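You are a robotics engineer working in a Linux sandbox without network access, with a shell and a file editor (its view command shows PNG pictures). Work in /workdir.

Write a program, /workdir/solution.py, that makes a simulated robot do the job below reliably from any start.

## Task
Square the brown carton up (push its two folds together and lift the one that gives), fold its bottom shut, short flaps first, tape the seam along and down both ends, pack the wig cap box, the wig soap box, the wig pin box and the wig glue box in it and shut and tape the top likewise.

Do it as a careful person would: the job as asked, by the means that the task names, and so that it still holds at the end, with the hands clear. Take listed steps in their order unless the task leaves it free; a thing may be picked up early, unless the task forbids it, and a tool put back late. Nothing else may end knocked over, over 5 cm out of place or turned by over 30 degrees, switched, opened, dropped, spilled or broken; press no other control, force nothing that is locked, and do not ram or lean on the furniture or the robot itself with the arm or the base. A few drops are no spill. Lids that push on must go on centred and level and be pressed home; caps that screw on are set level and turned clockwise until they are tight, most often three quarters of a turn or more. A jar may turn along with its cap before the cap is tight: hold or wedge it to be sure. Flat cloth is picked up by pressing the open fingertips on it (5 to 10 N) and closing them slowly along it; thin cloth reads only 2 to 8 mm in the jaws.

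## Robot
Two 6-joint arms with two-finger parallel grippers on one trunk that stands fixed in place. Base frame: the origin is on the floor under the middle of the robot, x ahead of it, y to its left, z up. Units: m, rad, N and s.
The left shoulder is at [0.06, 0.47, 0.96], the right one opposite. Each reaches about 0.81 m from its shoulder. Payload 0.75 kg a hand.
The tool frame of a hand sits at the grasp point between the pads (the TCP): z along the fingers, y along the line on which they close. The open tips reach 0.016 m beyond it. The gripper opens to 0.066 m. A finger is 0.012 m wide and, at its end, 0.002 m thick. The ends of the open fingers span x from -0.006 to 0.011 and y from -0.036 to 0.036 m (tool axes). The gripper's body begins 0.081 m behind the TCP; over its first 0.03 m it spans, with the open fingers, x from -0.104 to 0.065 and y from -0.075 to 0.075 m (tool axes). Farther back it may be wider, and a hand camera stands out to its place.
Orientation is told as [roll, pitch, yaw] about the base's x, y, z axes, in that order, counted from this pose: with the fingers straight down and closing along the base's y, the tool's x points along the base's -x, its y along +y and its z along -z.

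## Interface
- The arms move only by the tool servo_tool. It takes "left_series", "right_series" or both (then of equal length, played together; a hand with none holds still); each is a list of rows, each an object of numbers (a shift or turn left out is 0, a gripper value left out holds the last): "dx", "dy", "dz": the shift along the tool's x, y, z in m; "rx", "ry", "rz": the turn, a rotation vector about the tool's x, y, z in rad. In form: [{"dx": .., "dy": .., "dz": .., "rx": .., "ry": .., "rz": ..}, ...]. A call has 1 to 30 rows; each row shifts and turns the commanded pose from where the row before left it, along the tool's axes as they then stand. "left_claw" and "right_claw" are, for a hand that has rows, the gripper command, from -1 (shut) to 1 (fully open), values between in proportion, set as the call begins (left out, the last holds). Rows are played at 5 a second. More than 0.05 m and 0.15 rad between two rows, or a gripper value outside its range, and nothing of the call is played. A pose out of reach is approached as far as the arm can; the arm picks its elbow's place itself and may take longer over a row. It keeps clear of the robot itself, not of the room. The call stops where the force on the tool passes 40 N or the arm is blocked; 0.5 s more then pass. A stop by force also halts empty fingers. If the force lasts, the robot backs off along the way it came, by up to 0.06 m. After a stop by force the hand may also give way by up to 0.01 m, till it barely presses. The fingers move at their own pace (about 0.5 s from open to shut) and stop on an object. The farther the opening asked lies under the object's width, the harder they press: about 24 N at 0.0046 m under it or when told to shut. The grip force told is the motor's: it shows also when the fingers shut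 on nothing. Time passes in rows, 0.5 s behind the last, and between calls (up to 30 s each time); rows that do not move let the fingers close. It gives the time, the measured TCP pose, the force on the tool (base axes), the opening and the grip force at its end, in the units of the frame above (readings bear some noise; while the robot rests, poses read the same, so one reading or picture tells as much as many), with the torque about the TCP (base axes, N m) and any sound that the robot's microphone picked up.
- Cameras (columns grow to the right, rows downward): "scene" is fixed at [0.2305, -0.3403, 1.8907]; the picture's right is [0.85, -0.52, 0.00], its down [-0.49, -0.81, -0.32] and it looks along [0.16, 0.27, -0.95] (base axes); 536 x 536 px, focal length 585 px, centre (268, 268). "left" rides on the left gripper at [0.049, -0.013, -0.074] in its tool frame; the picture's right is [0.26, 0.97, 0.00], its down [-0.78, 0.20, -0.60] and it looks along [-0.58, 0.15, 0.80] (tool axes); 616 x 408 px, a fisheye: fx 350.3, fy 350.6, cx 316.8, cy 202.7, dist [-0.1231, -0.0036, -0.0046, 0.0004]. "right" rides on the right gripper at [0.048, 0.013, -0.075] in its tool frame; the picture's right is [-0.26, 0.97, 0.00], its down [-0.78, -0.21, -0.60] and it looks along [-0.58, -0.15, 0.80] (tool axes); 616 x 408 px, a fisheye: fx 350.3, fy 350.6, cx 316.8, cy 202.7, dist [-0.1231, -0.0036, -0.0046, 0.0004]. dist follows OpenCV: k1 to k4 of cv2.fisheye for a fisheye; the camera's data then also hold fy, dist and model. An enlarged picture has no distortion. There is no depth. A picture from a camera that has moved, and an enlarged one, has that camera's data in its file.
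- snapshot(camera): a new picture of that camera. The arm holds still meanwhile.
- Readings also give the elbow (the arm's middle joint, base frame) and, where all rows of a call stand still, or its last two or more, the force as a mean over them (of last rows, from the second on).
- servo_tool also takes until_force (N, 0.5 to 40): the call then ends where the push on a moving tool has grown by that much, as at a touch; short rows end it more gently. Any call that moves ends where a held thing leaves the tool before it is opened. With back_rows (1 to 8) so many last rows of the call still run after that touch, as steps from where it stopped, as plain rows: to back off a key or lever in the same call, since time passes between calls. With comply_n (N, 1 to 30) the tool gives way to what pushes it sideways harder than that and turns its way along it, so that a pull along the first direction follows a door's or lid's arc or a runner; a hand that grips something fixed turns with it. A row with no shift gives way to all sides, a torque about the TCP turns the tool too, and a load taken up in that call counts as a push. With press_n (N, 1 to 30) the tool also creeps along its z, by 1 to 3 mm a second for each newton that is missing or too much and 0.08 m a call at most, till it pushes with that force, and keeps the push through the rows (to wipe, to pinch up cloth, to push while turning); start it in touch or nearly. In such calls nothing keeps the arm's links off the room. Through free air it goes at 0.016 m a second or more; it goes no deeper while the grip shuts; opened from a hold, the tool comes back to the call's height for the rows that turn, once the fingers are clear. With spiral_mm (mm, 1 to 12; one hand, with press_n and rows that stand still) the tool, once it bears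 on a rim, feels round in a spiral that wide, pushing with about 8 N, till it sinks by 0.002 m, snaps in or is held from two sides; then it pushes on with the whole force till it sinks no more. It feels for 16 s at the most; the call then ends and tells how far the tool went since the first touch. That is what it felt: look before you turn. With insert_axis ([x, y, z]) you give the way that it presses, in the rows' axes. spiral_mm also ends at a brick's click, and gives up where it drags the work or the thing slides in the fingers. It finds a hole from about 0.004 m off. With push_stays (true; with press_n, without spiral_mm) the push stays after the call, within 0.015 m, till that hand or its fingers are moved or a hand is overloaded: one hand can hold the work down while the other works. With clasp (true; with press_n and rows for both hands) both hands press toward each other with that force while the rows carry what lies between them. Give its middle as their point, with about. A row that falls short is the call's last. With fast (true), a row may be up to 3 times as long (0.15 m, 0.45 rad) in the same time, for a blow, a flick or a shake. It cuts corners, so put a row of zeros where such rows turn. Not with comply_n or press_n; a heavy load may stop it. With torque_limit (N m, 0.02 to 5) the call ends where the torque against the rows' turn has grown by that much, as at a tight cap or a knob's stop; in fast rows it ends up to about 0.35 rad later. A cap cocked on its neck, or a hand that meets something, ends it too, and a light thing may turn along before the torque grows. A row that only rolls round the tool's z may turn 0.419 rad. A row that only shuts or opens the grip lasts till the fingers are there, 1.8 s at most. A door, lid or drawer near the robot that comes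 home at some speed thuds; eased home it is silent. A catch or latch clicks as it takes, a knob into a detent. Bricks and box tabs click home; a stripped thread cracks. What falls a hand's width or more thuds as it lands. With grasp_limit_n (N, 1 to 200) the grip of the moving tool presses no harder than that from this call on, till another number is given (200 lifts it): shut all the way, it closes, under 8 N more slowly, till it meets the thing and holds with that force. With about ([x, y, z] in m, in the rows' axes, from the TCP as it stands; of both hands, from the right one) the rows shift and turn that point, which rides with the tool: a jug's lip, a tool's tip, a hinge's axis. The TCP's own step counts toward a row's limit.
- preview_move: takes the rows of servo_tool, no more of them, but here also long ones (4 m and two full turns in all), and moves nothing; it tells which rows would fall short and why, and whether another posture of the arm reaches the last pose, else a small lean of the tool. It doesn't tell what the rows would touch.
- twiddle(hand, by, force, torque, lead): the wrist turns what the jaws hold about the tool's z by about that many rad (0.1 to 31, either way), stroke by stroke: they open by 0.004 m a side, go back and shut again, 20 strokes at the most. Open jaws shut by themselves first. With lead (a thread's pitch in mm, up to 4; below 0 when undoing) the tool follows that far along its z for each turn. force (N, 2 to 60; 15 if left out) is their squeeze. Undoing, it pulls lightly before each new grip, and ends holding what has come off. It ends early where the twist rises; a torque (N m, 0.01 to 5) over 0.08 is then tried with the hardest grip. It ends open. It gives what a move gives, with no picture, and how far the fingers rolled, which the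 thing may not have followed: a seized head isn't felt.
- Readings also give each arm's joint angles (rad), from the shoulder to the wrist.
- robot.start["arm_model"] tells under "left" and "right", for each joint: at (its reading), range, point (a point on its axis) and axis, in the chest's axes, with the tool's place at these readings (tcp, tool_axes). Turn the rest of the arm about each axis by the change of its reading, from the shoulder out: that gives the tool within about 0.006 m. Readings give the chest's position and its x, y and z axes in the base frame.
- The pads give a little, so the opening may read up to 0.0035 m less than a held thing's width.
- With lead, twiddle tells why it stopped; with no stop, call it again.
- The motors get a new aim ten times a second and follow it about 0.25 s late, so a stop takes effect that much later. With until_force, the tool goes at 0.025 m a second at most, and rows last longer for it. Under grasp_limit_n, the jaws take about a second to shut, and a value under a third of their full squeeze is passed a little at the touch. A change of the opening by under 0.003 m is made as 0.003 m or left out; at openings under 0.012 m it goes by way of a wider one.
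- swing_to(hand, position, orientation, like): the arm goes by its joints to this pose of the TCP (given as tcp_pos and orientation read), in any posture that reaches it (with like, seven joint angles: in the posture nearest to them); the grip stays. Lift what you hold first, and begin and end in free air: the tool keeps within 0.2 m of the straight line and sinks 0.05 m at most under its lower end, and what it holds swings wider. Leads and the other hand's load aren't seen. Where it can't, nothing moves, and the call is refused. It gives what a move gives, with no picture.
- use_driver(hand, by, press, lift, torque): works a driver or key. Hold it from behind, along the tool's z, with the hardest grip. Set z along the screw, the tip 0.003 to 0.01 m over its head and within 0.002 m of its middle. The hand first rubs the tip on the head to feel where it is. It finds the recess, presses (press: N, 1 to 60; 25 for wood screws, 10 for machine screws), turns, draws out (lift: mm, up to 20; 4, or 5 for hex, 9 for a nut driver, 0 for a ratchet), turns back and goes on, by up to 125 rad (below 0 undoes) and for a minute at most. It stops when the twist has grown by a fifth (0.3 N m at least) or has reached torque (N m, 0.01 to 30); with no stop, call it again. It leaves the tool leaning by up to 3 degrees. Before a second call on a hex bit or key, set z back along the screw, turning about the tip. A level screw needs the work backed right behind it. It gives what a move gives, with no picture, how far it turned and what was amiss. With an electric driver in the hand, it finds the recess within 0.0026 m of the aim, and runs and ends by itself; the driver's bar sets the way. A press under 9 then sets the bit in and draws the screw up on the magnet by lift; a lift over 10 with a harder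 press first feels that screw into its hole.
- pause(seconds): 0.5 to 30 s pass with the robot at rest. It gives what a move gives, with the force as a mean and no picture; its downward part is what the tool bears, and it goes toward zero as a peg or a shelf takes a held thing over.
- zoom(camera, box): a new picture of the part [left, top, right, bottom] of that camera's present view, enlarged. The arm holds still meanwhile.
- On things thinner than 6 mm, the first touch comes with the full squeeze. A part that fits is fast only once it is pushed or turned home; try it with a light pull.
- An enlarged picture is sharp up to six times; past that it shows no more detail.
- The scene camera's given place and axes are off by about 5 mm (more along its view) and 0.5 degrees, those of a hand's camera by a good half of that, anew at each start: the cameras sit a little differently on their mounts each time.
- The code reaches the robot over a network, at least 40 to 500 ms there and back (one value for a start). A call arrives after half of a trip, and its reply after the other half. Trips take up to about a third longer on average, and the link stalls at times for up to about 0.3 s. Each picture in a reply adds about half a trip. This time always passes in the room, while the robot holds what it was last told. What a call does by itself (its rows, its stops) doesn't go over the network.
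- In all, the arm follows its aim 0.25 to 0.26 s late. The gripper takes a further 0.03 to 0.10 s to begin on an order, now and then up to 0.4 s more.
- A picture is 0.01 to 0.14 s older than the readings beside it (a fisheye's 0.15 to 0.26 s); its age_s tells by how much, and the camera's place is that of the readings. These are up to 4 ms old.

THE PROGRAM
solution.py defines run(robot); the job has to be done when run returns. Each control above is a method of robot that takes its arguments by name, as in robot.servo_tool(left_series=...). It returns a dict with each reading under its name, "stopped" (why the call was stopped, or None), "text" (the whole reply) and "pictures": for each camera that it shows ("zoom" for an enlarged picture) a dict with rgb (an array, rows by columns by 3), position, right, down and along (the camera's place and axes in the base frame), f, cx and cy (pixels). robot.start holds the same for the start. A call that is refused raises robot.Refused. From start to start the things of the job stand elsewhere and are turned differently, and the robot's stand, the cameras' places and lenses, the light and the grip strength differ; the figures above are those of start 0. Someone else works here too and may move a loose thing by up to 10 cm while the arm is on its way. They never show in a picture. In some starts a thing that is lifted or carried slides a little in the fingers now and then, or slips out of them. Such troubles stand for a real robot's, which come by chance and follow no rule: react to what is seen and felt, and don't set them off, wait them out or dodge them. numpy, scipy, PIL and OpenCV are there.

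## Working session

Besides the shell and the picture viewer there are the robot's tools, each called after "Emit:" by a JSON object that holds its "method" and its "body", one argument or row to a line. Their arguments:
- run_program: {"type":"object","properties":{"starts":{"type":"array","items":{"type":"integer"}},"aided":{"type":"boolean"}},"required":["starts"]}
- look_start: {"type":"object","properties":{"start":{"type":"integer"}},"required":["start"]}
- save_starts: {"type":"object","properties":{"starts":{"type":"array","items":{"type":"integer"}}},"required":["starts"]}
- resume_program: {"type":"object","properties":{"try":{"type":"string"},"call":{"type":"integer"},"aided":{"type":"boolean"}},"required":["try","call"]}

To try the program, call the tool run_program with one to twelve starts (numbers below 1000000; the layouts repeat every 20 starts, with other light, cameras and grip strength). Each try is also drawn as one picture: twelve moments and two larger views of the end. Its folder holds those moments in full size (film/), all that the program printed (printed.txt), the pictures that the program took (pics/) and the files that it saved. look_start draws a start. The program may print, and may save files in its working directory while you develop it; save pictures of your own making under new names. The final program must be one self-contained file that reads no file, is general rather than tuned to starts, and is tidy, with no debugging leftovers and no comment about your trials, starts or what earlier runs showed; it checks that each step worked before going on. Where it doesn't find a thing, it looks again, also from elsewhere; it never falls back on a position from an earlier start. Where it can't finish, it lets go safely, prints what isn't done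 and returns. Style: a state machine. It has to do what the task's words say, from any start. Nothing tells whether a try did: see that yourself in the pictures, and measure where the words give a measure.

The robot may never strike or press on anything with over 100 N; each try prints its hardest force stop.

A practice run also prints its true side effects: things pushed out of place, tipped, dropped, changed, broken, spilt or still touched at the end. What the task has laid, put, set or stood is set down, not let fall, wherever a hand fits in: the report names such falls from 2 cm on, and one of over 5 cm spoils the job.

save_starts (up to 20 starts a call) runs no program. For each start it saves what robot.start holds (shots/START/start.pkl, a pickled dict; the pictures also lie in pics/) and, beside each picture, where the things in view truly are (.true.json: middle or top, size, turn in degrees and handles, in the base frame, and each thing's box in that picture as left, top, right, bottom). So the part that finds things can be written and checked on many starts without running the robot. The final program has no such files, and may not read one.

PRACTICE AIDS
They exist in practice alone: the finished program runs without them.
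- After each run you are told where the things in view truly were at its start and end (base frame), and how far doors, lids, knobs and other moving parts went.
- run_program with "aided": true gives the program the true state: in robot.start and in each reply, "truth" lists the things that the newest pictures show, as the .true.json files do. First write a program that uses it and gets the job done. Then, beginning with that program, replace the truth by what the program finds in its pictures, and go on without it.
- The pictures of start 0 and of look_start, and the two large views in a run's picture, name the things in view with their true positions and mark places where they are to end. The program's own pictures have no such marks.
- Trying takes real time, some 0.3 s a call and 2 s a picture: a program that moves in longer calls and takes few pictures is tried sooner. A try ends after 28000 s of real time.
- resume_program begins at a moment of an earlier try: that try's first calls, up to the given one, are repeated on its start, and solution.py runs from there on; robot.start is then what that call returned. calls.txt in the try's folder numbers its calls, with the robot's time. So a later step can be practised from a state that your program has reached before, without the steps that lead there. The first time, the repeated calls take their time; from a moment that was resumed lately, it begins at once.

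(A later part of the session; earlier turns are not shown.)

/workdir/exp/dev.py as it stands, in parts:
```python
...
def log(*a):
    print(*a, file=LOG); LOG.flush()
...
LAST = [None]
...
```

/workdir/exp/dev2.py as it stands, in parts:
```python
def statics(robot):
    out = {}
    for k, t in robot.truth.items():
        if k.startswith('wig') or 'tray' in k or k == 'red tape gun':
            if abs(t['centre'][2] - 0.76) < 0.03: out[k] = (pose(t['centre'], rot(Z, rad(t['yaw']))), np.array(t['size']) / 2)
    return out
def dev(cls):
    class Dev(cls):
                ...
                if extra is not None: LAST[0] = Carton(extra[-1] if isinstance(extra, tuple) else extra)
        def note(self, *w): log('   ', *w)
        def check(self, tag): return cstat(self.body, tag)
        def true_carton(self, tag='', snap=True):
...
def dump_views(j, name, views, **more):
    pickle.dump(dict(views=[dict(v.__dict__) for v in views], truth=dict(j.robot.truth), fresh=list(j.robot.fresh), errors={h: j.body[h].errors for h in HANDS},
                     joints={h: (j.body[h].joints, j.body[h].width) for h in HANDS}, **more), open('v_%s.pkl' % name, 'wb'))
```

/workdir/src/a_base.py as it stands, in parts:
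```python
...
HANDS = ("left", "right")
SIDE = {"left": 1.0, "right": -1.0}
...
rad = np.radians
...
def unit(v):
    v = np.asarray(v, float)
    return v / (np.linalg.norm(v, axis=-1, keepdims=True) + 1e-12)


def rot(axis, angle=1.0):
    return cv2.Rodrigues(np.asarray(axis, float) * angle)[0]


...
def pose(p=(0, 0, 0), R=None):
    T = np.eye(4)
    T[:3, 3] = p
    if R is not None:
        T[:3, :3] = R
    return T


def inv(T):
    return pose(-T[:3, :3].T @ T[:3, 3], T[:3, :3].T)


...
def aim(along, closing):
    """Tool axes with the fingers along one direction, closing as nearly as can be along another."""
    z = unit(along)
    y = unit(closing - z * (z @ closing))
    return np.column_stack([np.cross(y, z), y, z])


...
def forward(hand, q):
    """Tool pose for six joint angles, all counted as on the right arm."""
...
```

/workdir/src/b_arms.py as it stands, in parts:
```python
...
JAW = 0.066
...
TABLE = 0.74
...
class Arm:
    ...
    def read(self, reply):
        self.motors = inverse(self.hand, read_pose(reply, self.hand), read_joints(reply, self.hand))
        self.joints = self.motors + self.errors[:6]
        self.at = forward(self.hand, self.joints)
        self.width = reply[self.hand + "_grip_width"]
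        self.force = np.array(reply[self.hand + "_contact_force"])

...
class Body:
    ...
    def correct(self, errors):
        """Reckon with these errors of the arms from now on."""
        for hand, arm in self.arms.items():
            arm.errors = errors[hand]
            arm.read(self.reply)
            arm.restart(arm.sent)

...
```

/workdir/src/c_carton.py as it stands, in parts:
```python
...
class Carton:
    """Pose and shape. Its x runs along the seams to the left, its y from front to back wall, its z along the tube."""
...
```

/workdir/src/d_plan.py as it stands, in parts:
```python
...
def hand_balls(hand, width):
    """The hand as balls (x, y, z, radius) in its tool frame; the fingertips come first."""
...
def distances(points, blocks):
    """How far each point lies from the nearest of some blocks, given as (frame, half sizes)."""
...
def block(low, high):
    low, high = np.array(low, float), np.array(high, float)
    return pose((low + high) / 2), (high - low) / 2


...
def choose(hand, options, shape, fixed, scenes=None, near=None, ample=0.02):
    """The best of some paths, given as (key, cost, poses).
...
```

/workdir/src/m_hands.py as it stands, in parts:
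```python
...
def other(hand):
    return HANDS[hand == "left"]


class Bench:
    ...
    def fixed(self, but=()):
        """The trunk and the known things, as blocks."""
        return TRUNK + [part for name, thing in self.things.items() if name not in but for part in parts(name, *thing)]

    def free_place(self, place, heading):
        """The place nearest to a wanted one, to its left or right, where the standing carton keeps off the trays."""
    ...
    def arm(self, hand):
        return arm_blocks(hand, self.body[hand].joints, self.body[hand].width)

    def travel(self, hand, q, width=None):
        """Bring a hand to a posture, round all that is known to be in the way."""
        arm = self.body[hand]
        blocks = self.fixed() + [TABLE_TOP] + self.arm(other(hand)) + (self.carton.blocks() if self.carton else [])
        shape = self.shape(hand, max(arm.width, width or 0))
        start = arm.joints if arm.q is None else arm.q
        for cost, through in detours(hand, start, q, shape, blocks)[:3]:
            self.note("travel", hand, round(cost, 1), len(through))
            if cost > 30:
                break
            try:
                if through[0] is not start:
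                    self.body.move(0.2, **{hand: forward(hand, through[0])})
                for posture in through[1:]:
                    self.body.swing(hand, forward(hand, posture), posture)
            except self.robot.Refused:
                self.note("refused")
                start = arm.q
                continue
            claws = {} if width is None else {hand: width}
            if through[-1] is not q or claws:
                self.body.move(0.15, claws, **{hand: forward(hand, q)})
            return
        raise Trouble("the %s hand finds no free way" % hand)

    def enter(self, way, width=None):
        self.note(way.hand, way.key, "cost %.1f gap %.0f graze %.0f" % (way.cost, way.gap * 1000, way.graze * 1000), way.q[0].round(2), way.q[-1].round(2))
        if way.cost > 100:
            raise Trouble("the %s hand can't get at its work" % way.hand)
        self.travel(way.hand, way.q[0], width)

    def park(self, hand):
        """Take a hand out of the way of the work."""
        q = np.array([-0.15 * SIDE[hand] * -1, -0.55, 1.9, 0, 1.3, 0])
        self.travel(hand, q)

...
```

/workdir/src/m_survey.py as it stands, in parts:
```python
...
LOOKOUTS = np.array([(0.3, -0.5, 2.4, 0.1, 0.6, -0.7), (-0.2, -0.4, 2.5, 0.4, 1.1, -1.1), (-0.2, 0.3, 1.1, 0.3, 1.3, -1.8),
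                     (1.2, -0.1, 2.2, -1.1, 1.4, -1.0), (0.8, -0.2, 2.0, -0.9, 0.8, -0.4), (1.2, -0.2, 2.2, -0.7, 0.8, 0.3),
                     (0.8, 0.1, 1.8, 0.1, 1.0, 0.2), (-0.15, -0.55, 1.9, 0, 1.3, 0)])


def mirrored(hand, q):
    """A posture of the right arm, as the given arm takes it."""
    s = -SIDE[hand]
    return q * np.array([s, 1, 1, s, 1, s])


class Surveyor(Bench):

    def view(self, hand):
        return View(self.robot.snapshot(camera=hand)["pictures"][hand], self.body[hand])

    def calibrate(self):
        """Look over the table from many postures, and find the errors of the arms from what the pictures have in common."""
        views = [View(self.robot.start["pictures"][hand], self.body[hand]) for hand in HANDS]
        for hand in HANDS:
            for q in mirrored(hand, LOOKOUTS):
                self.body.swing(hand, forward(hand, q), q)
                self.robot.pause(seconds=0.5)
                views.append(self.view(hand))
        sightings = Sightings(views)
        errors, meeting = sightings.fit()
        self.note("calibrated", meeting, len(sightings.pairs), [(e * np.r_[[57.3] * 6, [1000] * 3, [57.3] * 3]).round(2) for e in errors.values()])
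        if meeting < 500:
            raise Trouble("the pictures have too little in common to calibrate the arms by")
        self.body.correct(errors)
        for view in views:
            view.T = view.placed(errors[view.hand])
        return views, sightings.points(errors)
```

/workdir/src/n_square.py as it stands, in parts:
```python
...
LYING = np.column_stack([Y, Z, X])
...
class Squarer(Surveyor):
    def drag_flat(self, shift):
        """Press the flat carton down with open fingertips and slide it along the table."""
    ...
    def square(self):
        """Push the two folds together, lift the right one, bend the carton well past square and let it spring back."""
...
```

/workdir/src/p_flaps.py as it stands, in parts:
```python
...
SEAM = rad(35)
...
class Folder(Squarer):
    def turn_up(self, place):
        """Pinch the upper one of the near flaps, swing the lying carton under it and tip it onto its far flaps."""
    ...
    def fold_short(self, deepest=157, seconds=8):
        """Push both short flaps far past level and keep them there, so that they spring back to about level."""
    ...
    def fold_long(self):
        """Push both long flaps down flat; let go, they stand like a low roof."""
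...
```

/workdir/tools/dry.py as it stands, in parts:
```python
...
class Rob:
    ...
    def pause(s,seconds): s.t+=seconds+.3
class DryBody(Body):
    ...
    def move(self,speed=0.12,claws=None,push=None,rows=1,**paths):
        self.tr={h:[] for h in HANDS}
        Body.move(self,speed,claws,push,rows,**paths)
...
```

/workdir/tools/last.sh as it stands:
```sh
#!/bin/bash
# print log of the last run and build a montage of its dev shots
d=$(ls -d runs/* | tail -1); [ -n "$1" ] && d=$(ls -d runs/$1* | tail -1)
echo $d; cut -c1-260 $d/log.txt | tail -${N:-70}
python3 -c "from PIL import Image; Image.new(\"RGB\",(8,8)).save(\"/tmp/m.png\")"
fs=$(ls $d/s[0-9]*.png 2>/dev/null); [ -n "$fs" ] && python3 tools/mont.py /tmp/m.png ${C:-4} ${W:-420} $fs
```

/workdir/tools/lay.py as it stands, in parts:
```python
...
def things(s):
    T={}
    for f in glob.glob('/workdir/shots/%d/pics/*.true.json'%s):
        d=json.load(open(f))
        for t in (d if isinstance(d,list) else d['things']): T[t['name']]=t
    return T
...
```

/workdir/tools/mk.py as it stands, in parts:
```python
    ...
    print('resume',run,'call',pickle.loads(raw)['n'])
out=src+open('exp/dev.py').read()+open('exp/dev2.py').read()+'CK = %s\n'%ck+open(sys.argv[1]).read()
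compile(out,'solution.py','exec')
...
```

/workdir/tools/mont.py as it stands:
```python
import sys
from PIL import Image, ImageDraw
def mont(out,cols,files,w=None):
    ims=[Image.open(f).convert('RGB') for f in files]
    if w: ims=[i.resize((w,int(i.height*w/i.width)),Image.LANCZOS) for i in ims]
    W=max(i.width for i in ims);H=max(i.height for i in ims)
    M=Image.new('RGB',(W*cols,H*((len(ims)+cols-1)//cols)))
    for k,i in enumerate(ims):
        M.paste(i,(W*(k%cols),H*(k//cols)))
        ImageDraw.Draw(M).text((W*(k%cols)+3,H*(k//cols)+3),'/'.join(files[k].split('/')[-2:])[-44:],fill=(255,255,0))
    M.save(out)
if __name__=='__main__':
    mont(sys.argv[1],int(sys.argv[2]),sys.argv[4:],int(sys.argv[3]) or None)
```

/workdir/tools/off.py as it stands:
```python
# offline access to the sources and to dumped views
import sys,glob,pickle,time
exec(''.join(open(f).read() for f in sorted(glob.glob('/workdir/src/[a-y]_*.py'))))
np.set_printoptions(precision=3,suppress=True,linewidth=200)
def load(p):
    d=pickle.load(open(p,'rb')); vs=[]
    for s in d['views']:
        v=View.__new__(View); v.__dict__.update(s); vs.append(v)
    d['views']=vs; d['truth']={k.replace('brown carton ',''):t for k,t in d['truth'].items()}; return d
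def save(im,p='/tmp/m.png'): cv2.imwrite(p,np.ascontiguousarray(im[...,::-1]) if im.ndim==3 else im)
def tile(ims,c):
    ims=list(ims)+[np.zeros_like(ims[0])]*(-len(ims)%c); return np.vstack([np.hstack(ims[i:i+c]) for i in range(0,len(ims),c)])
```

View /tmp/m.png

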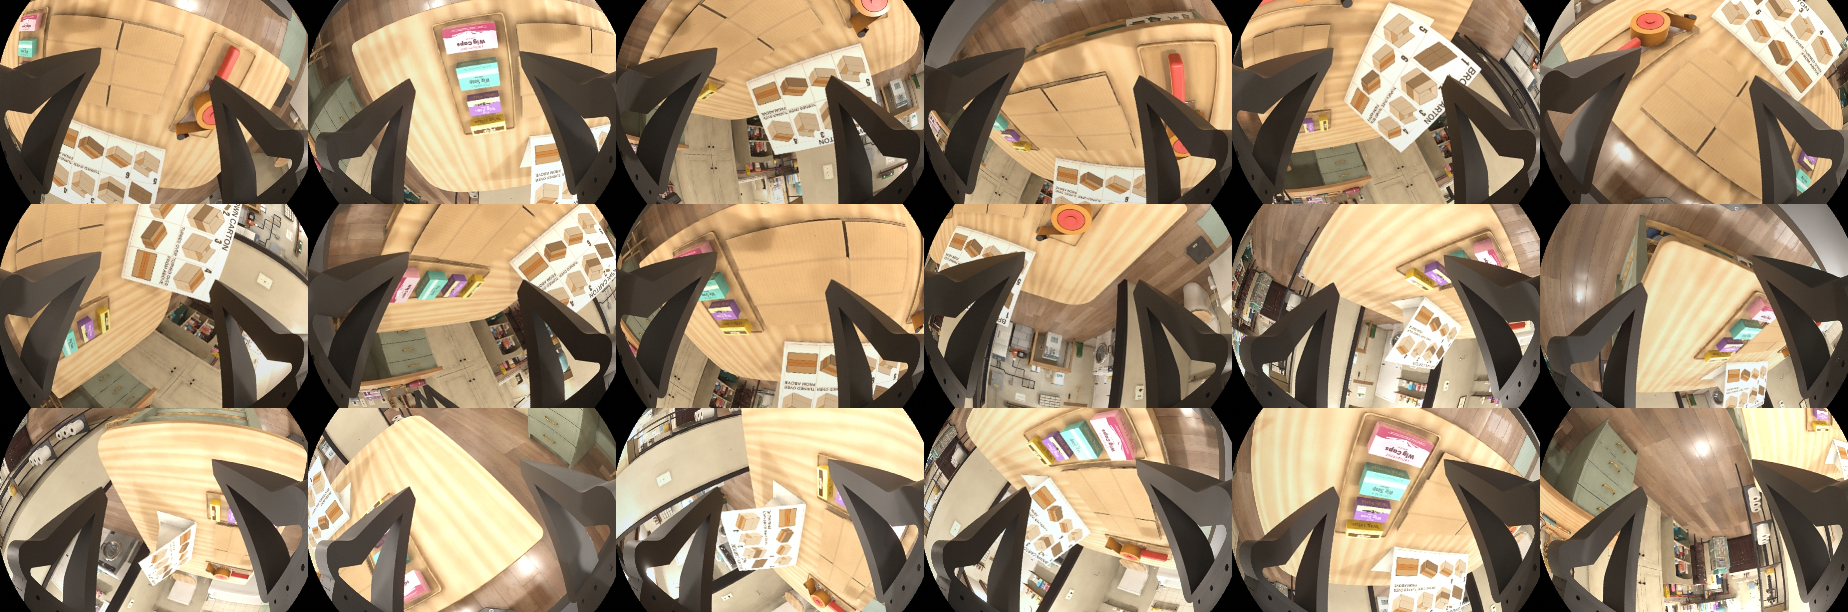

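```bash
cd /workdir; python3 - <<'E'
s=open('src/m_survey.py').read()
s=s.replace('''                     (0.8, 0.1, 1.8, 0.1, 1.0, 0.2), (-0.15, -0.55, 1.9, 0, 1.3, 0)])
''','''                     (0.8, 0.1, 1.8, 0.1, 1.0, 0.2), (0.2, -0.4, 2.0, 0.0, 1.1, -0.6)])
''')
s=s.replace('''    return q * np.array([s, 1, 1, s, 1, s])
''','''    return q * np.array([s, 1, 1, s, 1, s])


def leaning_sheet(points):
    """The block of the leaflet that stands behind the work: the plane with the most spots on it."""
    points = points[distances(points, [block((0.45, -0.45, TABLE + 0.02), (1.05, 0.65, TABLE + 0.3))]) < 0]
    if len(points) < 100:
        return None
    a, b, c = points[np.random.default_rng(0).integers(len(points), size=(3, 300))]
    normals = unit(np.cross(b - a, c - a))
    on = (np.abs(points @ normals.T - (a * normals).sum(1)) < 0.005) & (np.abs(normals[:, 0]) > 0.3)
    points = points[on[:, on.sum(0).argmax()]]
    normal = np.linalg.svd(points - points.mean(0), full_matrices=False)[2][2]
    R = aim(normal, Z)
    left, right = np.percentile(points @ R[:, 0], (1, 99))
    foot = points.mean(0) - R[:, 1] * (points[:, 2].mean() - TABLE) / R[2, 1]
    middle = foot + R[:, 0] * ((left + right) / 2 - foot @ R[:, 0]) + 0.15 * R[:, 1]
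    return pose(middle, R), np.array([(right - left) / 2 + 0.03, 0.15, 0.005])
''')
s=s.replace('''            for q in mirrored(hand, LOOKOUTS):
''','''            for q in mirrored(hand, LOOKOUTS) + [0.25 * (hand == "right"), 0, 0, 0, 0, 0]:
''')
s=s.replace('''        self.body.correct(errors)
''','''        self.body.correct(errors)
        self.mounts = {view.hand: view.mount for view in views}
''')
s+='''
    def watch(self, hand, target, offsets):
        """Bring a hand's camera to one of some offsets from a point, which then shows between the open fingers."""
        options = [((number, roll), number / 2, [pose(target + offset, aim(-offset, X) @ rot(Z, rad(roll)) @ rot(X, rad(-9))) @ inv(self.mounts[hand])])
                   for number, offset in enumerate(np.array(offsets)) for roll in range(0, 360, 20)]
        blocks = self.fixed() + self.arm(other(hand)) + (self.carton.blocks() if self.carton else [])
        self.enter(choose(hand, options, hand_balls(hand, JAW), blocks, None, self.body[hand].joints, 0.05), JAW)

    def park(self, hand):
        """Take a hand out of the way, to where its camera sees the carton."""
        s = SIDE[hand]
        self.watch(hand, self.carton.T[:3, 3], [(-0.1, 0.3 * s, 0.31), (-0.03, 0.33 * s, 0.3), (-0.13, 0.33 * s, 0.26)])

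    def carton_views(self, hands=HANDS):
        for hand in hands:
            self.park(hand)
        self.robot.pause(seconds=0.5)
        return [self.view(hand) for hand in hands]
'''
open('src/m_survey.py','w').write(s)
s=open('src/m_hands.py').read()
a=s.index('    def park'); b=s.index('    def note')
s=s[:a]+s[b:]
s=s.replace('''        start = arm.joints if arm.q is None else arm.q
''','''        start = arm.q
        if np.abs(q - start).max() < 0.06 and abs((width or arm.width) - arm.width) < 0.003:
            return self.body.move(0.15, **{hand: forward(hand, q)})
''')
open('src/m_hands.py','w').write(s)
s=open('exp/dev2.py').read()
s=s.replace("out[k] = (pose(t['centre']","out[k.replace('packing', 'gun')] = (pose(t['centre']")
s+='''
def see(j, name, hands=HANDS, ck=True):
    views = j.carton_views(hands); belief = j.carton
    k = j.true_carton(name)
    dump_views(j, '%03d_%s' % (j.robot.n, name), views, carton=(k.T, k.corner, k.flaps), belief=(belief.T, belief.corner, belief.flaps), things=j.things)
    if ck: j.save(name)
    return k
def survey(j):
    views, points = j.calibrate(); r = j.robot
    r.snapshot(camera='scene'); dump_views(j, 'cal', views, points=points)
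    j.things = statics(r); j.things['leaflet'] = leaning_sheet(points); log(j.things.keys(), j.things['leaflet'])
    c = np.array(r.truth['left wall']['centre']) - [0, 0.035, 0]
    LAST[0] = j.carton = Carton(pose([c[0], c[1] - 0.075, 0.746], LYING), rad(2))
    return c
def flat_shift(j, c):
    edge = j.things['order tray'][0][1, 3] + 0.075
    return np.array([np.clip(c[0], 0.39, 0.43) - c[0], max(0, edge + 0.03 - (c[1] - 0.26)), 0])
'''
open('exp/dev2.py','w').write(s)
E
cat > exp/w1.py <<'E'
def run(robot):
    j = dev(Packer)(robot); b = j.body; r = j.robot
    c = survey(j); see(j, 'flat')
    d = flat_shift(j, c)
    if np.abs(d).max() > 0.012: j.drag_flat(d); see(j, 'dragged')
    j.square(); see(j, 'square')
    j.turn_up(j.free_place([0.39, 0.105], SEAM)); see(j, 'legs')
    j.fold_short(); see(j, 'short')
    j.fold_long(); see(j, 'long')
E
python3 tools/mk.py exp/w1.py; sed -n 40,100p tools/dry.py
```

```text
        s.things['leaflet']=leaflet(*L['leaf']); s.loads={h:np.zeros((0,4)) for h in HANDS}
        s.carton=Carton(pose(L['c']+[0,-.075,.0035],LYING),rad(1.5)); s.lines=[]; s.low={}
        for h in HANDS: s.body.swing(h,s.body[h].at)
        for h in HANDS: TR[h].clear()
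    def seen(s,h,Q,how):
        T=np.array([forward(h,q) for q in Q]); sh=s.shape(h)
        for name,b in list(s.things.items())+[('trunk',TRUNK[0])]:
            if name in TRAYS: continue
            g=gaps(h,Q,T,sh,parts(name,*b)).min(); s.low[h[0]+':'+name]=min(s.low.get(h[0]+':'+name,1),g)
        g=gaps(h,Q[-1:],T[-1:],sh,s.arm(other(h))).min(); s.low['arms']=min(s.low.get('arms',1),g)
        s.low[h[0]+':elbow']=min(s.low.get(h[0]+':elbow',1),(Q[:,2].min()-STRETCHED)/10)
    def note(s,*w):
        if V: print('     ',*w)
        if w[0]=='travel': s.lines.append(('t'+w[1][0],w[2]))
        elif w[0] in HANDS: s.lines.append((w[0][0].upper(),float(w[2].split()[1])))
    def check(s,*a): pass
    gcheck=bcheck=aim_roller=save=check
    def step(s,name,*a):
        s.lines=[]; s.low={}; t0=time.process_time(); r0=s.robot.t; err=''
        try: getattr(s,name)(*a)
        except Trouble as e: err='FAIL '+str(e)
        bad=['%s %.0f'%x for x in s.lines if x[1]>(12 if x[0][0]!='t' else 9)]+['%s %.0f'%(k,v*1000) for k,v in s.low.items() if v<0.012]
        if V or bad or err: print('  %-13s %3.0fs cpu %.1f'%(name+(a[0][3:7] if name=='pack' else ''),s.robot.t-r0,time.process_time()-t0),'; '.join(bad),err)
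        if err: raise Trouble(err)
exec(open('/workdir/tools/seq.py').read())
if __name__=='__main__':
    for n in map(int,sys.argv[1:] or range(20)):
        j=Dry(n); print('layout',n,j.L['c'][:2]); t0=time.process_time()
        try: sequence(j)
        except Trouble: pass
        print('  total %.0f s, cpu %.0f'%(j.robot.t,time.process_time()-t0))
```

Emit:
{"method": "run_program", "body": {
  "starts": [9],
  "aided": true
}}

```text
start 9: the program crashed; ended at 91 s after 72 calls; force stops 1, the hardest at 40 N; side effects: carton left is still touched; carton right is still touched; picture: runs/084_start9/film.png
truly, at the start (base frame, m): brown carton middle [0.4, 0.165, 0.742], turned -90.0 degrees; wig cap box middle [0.278, -0.202, 0.761], turned -97.0 degrees; brown carton inside top [0.355, 0.165, 0.818], turned -90.0 degrees; wig soap box middle [0.364, -0.209, 0.76], turned -95.0 degrees; wig pin box middle [0.446, -0.216, 0.758], turned -94.0 degrees; wig glue box middle [0.517, -0.222, 0.759], turned -92.0 degrees; brown carton left bottom flap middle [0.315, 0.2, 0.748], turned to 0.0 degrees (shut 90.0, open 0.0); brown carton front bottom flap middle [0.311, 0.165, 0.742], turned to 0.0 degrees (shut 90.0, open 0.0); brown carton left wall middle [0.4, 0.2, 0.748], turned to 2.0 degrees (shut 90.0, open 0.0); brown carton back bottom flap middle [0.311, 0.015, 0.751], turned to 0.0 degrees (shut 90.0, open 0.0); order tray middle [0.398, -0.212, 0.745], turned -95.0 degrees; brown carton back wall middle [0.4, 0.015, 0.751], turned to 178.0 degrees (shut 90.0, open 0.0); brown carton left top flap middle [0.485, 0.2, 0.748], turned to 0.0 degrees (shut 90.0, open 0.0); brown carton front top flap middle [0.489, 0.165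, 0.742], turned to 0.0 degrees (shut 90.0, open 0.0); brown carton back top flap middle [0.489, 0.015, 0.751], turned to 0.0 degrees (shut 90.0, open 0.0); red tape gun middle [0.401, 0.418, 0.773], turned -4.0 degrees
truly, at the end (base frame, m): brown carton middle [0.412, 0.118, 0.788], turned -85.0 degrees; wig cap box middle [0.278, -0.202, 0.761], turned -97.0 degrees; brown carton inside top [0.362, 0.143, 0.857], turned -85.0 degrees; wig soap box middle [0.364, -0.209, 0.76], turned -95.0 degrees; wig pin box middle [0.446, -0.216, 0.758], turned -94.0 degrees; wig glue box middle [0.517, -0.222, 0.759], turned -92.0 degrees; brown carton left wall middle [0.408, 0.153, 0.78], turned to 2.0 degrees (shut 90.0, open 0.0); brown carton right wall middle [0.427, -0.051, 0.863], turned to 2.0 degrees (shut 90.0, open 0.0); brown carton left bottom flap middle [0.324, 0.143, 0.777], turned to 0.0 degrees (shut 90.0, open 0.0); brown carton left top flap middle [0.492, 0.162, 0.783], turned to 0.0 degrees (shut 90.0, open 0.0); brown carton right bottom flap middle [0.343, -0.06, 0.86], turned to -0.0 degrees (shut 90.0, open 0.0); brown carton back wall middle [0.424, -0.016, 0.855], turned to 178.0 degrees (shut 90.0, open 0.0); brown carton right top flap middle [0.512, -0.041, 0.866], turned to -0.0 degrees (shut 90.0, open 0.0); brown carton front bottom flap middle [0.323, 0.108, 0.785], turned to 0.0 degrees (shut 90.0, open 0.0); brown carton front top flap middle [0.5, 0.128, 0.791], turned to 0.0 degrees (shut 90.0, open 0.0); brown carton back bottom flap middle [0.336, -0.026, 0.852], turned to 0.0 degrees (shut 90.0, open 0.0)
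truly, parts that move: brown carton left bottom flap turns from 90 (shut) to 0 (open) degrees: 0 at the start, 0 to 0 on the way, 0 at the end; brown carton front bottom flap turns from 90 (shut) to 0 (open) degrees: 0 at the start, 0 to 0 on the way, 0 at the end; brown carton left wall turns from 90 (shut) to 0 (open) degrees: 2 at the start, 2 to 2 on the way, 2 at the end; brown carton back bottom flap turns from 90 (shut) to 0 (open) degrees: 0 at the start, 0 to 0 on the way, 0 at the end; brown carton back wall turns from 90 (shut) to 0 (open) degrees: 178 at the start, 178 to 178 on the way, 178 at the end; brown carton left top flap turns from 90 (shut) to 0 (open) degrees: 0 at the start, 0 to 0 on the way, 0 at the end; brown carton front top flap turns from 90 (shut) to 0 (open) degrees: 0 at the start, 0 to 0 on the way, 0 at the end; brown carton back top flap turns from 90 (shut) to 0 (open) degrees: 0 at the start, 0 to 0 on the way, 0 at the end
Traceback (most recent call last):
  File "solution.py", line 1653, in run
    j.square(); see(j, 'square')
    ~~~~~~~~^^
  File "solution.py", line 941, in square
    run(speed, part[:, :2], part[:, 2])
    ~~~^^^^^^^^^^^^^^^^^^^^^^^^^^^^^^^^
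  File "solution.py", line 923, in run
    self.body.move(speed, push=push, rows=3, **{hand: [p[hand] for p in poses] for hand in HANDS})
    ~~~~~~~~~~~~~~^^^^^^^^^^^^^^^^^^^^^^^^^^^^^^^^^^^^^^^^^^^^^^^^^^^^^^^^^^^^^^^^^^^^^^^^^^^^^^^^
  File "solution.py", line 305, in move
    self.play(commands, claws or {})
    ~~~~~~~~~^^^^^^^^^^^^^^^^^^^^^^^
  File "solution.py", line 274, in play
    raise Trouble("the move was stopped: %s" % self.reply["stopped"])
<run_path>.Trouble: the move was stopped: stopped in row 13 (left hand): the force on the tool passed its limit at 40 N (the readings are from after the stop); the commanded pose is now the measured one
```

```bash
cd /workdir; N=100 tools/last.sh | cut -c1-210
```

```text
runs/084_start9
    calibrated 5335 9854 [array([ 0.76, -0.03, -0.02, -2.48, -0.22, -3.02, -0.56, -0.36, -0.78, -0.03, -0.14, -0.02]), array([ 0.79,  0.66, -0.74, -2.18,  0.18, -2.35, -3.07,  2.97,  3.76, -0.16, -0.21, -0.01])
dict_keys(['wig cap box', 'wig soap box', 'wig pin box', 'wig glue box', 'order tray', 'red tape gun', 'gun tray', 'leaflet']) (array([[-0.0683,  0.5   ,  0.8633,  0.7178],
       [ 0.9977,  0.0342,  0.0591,  0.0987],
       [ 0.    ,  0.8653, -0.5012,  0.8698],
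       [ 0.    ,  0.    ,  0.    ,  1.    ]]), array([0.2236, 0.15  , 0.005 ]))
    left (0, 80) cost 0.2 gap 156 graze inf [-0.37 -0.32  2.14 -0.25  1.11  1.27] [-0.37 -0.32  2.14 -0.25  1.11  1.27]
    travel left 0.5 2
    right (0, 280) cost 0.1 gap 158 graze inf [ 0.85  0.03  1.77  0.11  1.04 -0.75] [ 0.85  0.03  1.77  0.11  1.04 -0.75]
    travel right 0.5 2
[57 t68] flat L 320,320,997 m -1,0,-2 F 2,0,5 w66 R 321,-142,1000 m -1,0,0 F -11,-12,-5 w66
     carton 400,90,746 ex az90 el0 ez 100,0,0 corner 2.0 bottom 0,0,0,0 top 0,0,0,0 (err 0 n7)
== checkpoint flat 57
    left (15, 1, 8) cost 4.3 gap 14 graze inf [-0.39  0.29  2.26 -0.54  0.28  1.71] [-0.37  0.42  2.12 -1.23  0.64  2.28]
    travel left 1.3 2
    right (0, 1, 8) cost 1.4 gap 16 graze inf [ 0.68  0.57  1.73  0.5   0.66 -1.26] [ 0.64  0.3   1.65  0.68  0.88 -1.29]
    travel right 1.3 2
    found {'left': array([-0. , -3.2,  3.6]), 'right': array([0. , 3.9, 5. ])}
[70 t84] opening L 399,280,757 m 3,0,0 F 7,16,2 w0 R 400,-102,759 m 0,0,-3 F 16,-9,-7 w0
     carton 400,91,747 ex az90 el-0 ez 100,-1,0 corner 2.0 bottom 0,0,0,0 top 0,0,0,0 (err 1 n7)
[71 t88] opening L 398,281,757 m 2,0,0 F 1,14,4 w0 R 402,-98,805 m 2,-5,-3 F -4,-24,-8 w0
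     carton 401,93,770 ex az90 el-7 ez 100,0,0 corner 2.0 bottom 0,0,0,0 top 0,0,0,0 (err 1 n7)
  .. call 72 servo_tool ['stopped in row 13 (left hand): the force on the tool passed its limit at 40 N (the readings are from after the stop); the commanded pose is now the measured one']
```

```bash
cd /workdir; cat exp/e9.py; cut -c1-230 runs/027_start9/log.txt | head -40
```

```text
def run(robot):
    b, _ = begin(robot); robot = b.robot
    k = cstat(b, quiet=True)
    def hand(side, p, e, t, lean=0):
        along = -side * t * np.cos(rad(e)) - Z * np.sin(rad(e))
        return tip_pose(p, rot(t, rad(-lean)) @ aim(along, side * np.cross(t, Z)), -0.005)
    c = k.T[:3, 3].copy(); c[2] = TABLE; t = unit(k.T[:3, 0] * [1, 1, 0])
    b.swing('left', hand(1, c + 0.21 * t + 0.15 * Z, 70, t, 15), LIKE)
    b.swing('right', hand(-1, c - 0.2 * t + 0.15 * Z, 60, t), LIKE)
    robot.snapshot(camera='scene')
    L = lambda dy, z, e=71, lean=15: hand(1, c + (0.185 + dy) * t + z * Z, e, t, lean)
    Rr = lambda dy, z, e=60: hand(-1, c + (-0.185 + dy) * t + z * Z, e, t)
    h, F = 0.0035, 18
    b.move(left=[L(0.02, 0.03), L(0.015, 0.014)], right=[Rr(-0.02, 0.03), Rr(-0.018, 0.016)], claws=dict(left=0, right=0))
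    zl = b.touch('left', -Z, 0.03, 0.008)[2, 3] - L(0, 0)[2, 3]
    zr = b.touch('right', -Z, 0.03, 0.008)[2, 3] - Rr(0, 0)[2, 3]
    b.move(0.03, left=L(0.012, zl), right=Rr(-0.015, zr + h))
    b.move(0.03, left=L(-0.008, zl), right=Rr(0.008, zr + h))
    yl, yr = -0.008 + b['left'].miss() @ t, 0.008 + b['right'].miss() @ t
    log('zl %.1f zr %.1f yl %.1f yr %.1f' % (zl * 1e3, zr * 1e3, yl * 1e3, yr * 1e3))
    for hnd in HANDS: b[hnd].goal = shifted(b[hnd].goal, t * (b[hnd].miss() @ t)); b[hnd].q = inverse(hnd, b[hnd].goal, b[hnd].q); b[hnd].lead[:] = 0
    b.move(rows=4, left=b['left'].goal, right=b['right'].goal, push=dict(left=-F * t - 5 * Z, right=F * t)); cstat(b, 'pressed')
    def at(a, th):
        s = np.interp(a, (0, 20, 85), (0, 0, 0.09)); w, th_ = rad(a - th), rad(th)
        A = np.array([0.22 * (np.cos(th_) - 1) - s, 0.22 * np.sin(th_)]); C = np.array([0.15 * (1 - np.cos(w)) - s, 0.15 * np.sin(w) - 0.005])
        el, er, lean = np.interp(a, (25, 90), (71, 42)), np.interp(a, (25, 90, 160), (60, 52, 35)), np.interp(a, (25, 90), (15, 5))
        return L(yl + A[0], zl + A[1], el, lean), Rr(yr + C[0], zr + h + C[1], er)
    def go(a, th, F, sp=0.04, tell=False):
        l, r = at(a, th); edge = lambda T: apply(T, (-0.005, 0, TIP)); u = unit(edge(l) - edge(r))
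        b.move(sp, left=l, right=r, push=dict(left=-F * u - 5 * Z * (a < 25), right=F * u))
        d = np.linalg.norm(edge(b['left'].at) - yl * t - (zl - 0.0035) * Z - edge(b['right'].at) + yr * t + (zr + h - 0.0087) * Z)
        if not tell: cstat(b, quiet=True); return
        cstat(b, 'a %d (felt %.1f)' % (a, np.degrees(np.arccos(np.clip((d * d - 0.22 ** 2 - 0.15 ** 2) / 0.066, -1, 1)))))
    for a, th, F in ((11, 0, 18), (20, 0, 13), (30, 0, 10), (45, 2, 7), (60, 4, 6), (75, 6, 5), (90, 9, 4)):
        go(a, th, F, 0.02 if a < 25 else 0.04)
    for a in (101, 112, 122, 129): go(a, max(9, a - 90), 4, 0.05, a > 120)
    go(131, 41, 5, 0.04, True)
    for _ in range(3): robot.pause(seconds=5); cstat(b)
    for a in (120, 108, 96, 88): go(a, max(0, a - 88), 1, 0.05, a < 100)
    l0, r0 = b['left'].goal, b['right'].goal
    b.move(0.04, left=shifted(l0, 0.02 * t + 0.005 * Z), right=shifted(r0, -0.04 * t + 0.01 * Z)); cstat(b, 'released')
    b.move(left=shifted(l0, 0.04 * t + 0.1 * Z), right=shifted(r0, -0.06 * t + 0.03 * Z))
    for _ in range(2): robot.pause(seconds=5); cstat(b)
    shot(b, 's', c + 0.05 * Z, 0.3); robot.snapshot(camera='scene')
    checkpoint(b, 'square', (c, t, zl, zr, carton_truth(robot).T))
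     carton 400,90,746 ex az90 el-0 ez 100,0,0 corner 2.0 bottom 0,0,0,0 top 0,0,0,0 (err 1 n8)
zl 3.7 zr 11.4 yl -2.9 yr 4.5
[12 t16] pressed L 399,282,757 m 3,0,0 F 6,18,2 w0 R 399,-103,764 m -1,0,-2 F 9,-13,-7 w0
     carton 399,95,747 ex az89 el0 ez 100,-2,0 corner 2.0 bottom 0,0,0,0 top 0,0,0,0 (err 1 n8)
     carton 397,97,759 ex az88 el0 ez 100,-3,0 corner 11.4 bottom 0,0,0,0 top 0,0,0,0 (err 1 n8)
     carton 395,99,769 ex az88 el-0 ez 100,-3,0 corner 19.5 bottom 0,0,0,0 top 0,0,0,0 (err 1 n8)
     carton 397,92,783 ex az88 el1 ez 100,-4,0 corner 31.3 bottom 0,0,0,0 top 0,0,0,0 (err 1 n8)
     carton 398,81,802 ex az88 el3 ez 100,-4,0 corner 47.3 bottom 0,0,0,0 top 0,0,0,0 (err 1 n8)
     carton 398,72,817 ex az87 el5 ez 100,-4,0 corner 63.0 bottom 0,0,0,0 top 0,0,0,0 (err 1 n8)
     carton 398,67,828 ex az87 el7 ez 100,-5,0 corner 78.2 bottom 0,0,0,0 top 0,0,0,0 (err 0 n8)
     carton 399,68,838 ex az86 el10 ez 100,-7,0 corner 92.7 bottom 0,0,0,0 top 0,0,0,0 (err 1 n8)
     carton 399,79,844 ex az86 el13 ez 100,-7,0 corner 105.4 bottom 0,0,0,0 top 0,0,0,0 (err 1 n8)
     carton 398,73,863 ex az86 el24 ez 100,-7,0 corner 117.6 bottom 0,0,0,0 top 0,0,0,0 (err 1 n8)
[22 t32] a 122 (felt 123.8) L 396,162,868 m -3,-2,1 F -2,3,-10 w0 R 400,-42,910 m 0,3,2 F 10,6,4 w0
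     carton 396,64,880 ex az87 el34 ez 100,-6,0 corner 127.3 bottom 0,0,0,0 top 0,0,0,0 (err 1 n8)
[23 t34] a 129 (felt 131.4) L 397,146,890 m -3,-3,1 F 0,2,-9 w0 R 400,-42,909 m 0,4,2 F 7,5,4 w0
     carton 396,56,891 ex az86 el41 ez 100,-6,0 corner 134.6 bottom 0,0,0,0 top 0,0,0,0 (err 1 n8)
[24 t35] a 131 (felt 132.0) L 399,143,894 m 0,0,-1 F 0,6,-11 w0 R 400,-43,909 m 0,3,2 F 6,2,6 w0
     carton 397,54,892 ex az86 el43 ez 100,-7,0 corner 135.0 bottom 0,0,0,0 top 0,0,0,0 (err 1 n8)
[25 t40]  L 399,143,894 m 0,0,-1 F 0,6,-11 w0 R 400,-43,909 m 0,3,2 F 6,2,6 w0
     carton 398,53,893 ex az85 el44 ez 100,-8,0 corner 135.0 bottom 0,0,0,0 top 0,0,0,0 (err 1 n8)
[26 t46]  L 399,143,894 m 0,0,-1 F 0,6,-11 w0 R 400,-43,909 m 0,3,2 F 6,2,6 w0
     carton 398,53,894 ex az85 el44 ez 100,-8,0 corner 135.0 bottom 0,0,0,0 top 0,0,0,0 (err 1 n8)
[27 t52]  L 399,143,894 m 0,0,-1 F 0,6,-11 w0 R 400,-43,909 m 0,3,2 F 6,2,6 w0
     carton 398,52,895 ex az85 el45 ez 100,-8,0 corner 135.0 bottom 0,0,0,0 top 0,0,0,0 (err 1 n8)
     carton 397,63,878 ex az86 el33 ez 100,-8,0 corner 124.2 bottom 0,0,0,0 top 0,0,0,0 (err 1 n8)
     carton 397,72,858 ex az86 el21 ez 100,-7,0 corner 111.6 bottom 0,0,0,0 top 0,0,0,0 (err 1 n8)
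[30 t57] a 96 (felt 96.7) L 400,194,783 m 0,-1,2 F 3,-2,4 w0 R 399,-49,912 m -1,1,3 F -10,-9,-2 w0
     carton 398,76,836 ex az86 el9 ez 100,-7,0 corner 99.8 bottom 0,0,0,0 top 0,0,0,0 (err 1 n8)
[31 t58] a 88 (felt 89.4) L 400,196,755 m 1,-1,4 F -13,9,16 w0 R 399,-49,910 m -1,1,1 F -14,-13,0 w0
     carton 398,77,819 ex az86 el0 ez 100,-7,0 corner 92.2 bottom 0,0,0,0 top 0,0,0,0 (err 1 n8)
[32 t60] released L 400,216,758 m 1,-2,2 F 10,-4,-12 w0 R 398,-88,919 m -2,2,-1 F 15,13,-4 w0
     carton 398,77,819 ex az86 el0 ez 100,-7,0 corner 92.3 bottom 0,0,0,0 top 0,0,0,0 (err 1 n8)
[34 t68]  L 400,237,852 m 1,0,1 F 8,-5,-8 w0 R 400,-108,938 m 0,1,-2 F 15,11,-4 w0
     carton 398,77,819 ex az86 el0 ez 100,-7,0 corner 92.3 bottom 0,0,0,0 top 0,0,0,0 (err 1 n8)
[35 t73]  L 400,237,852 m 1,0,1 F 8,-5,-8 w0 R 400,-108,938 m 0,1,-2 F 15,11,-4 w0
     carton 398,77,819 ex az86 el0 ez 100,-7,0 corner 92.3 bottom 0,0,0,0 top 0,0,0,0 (err 1 n8)
== checkpoint square 37
```

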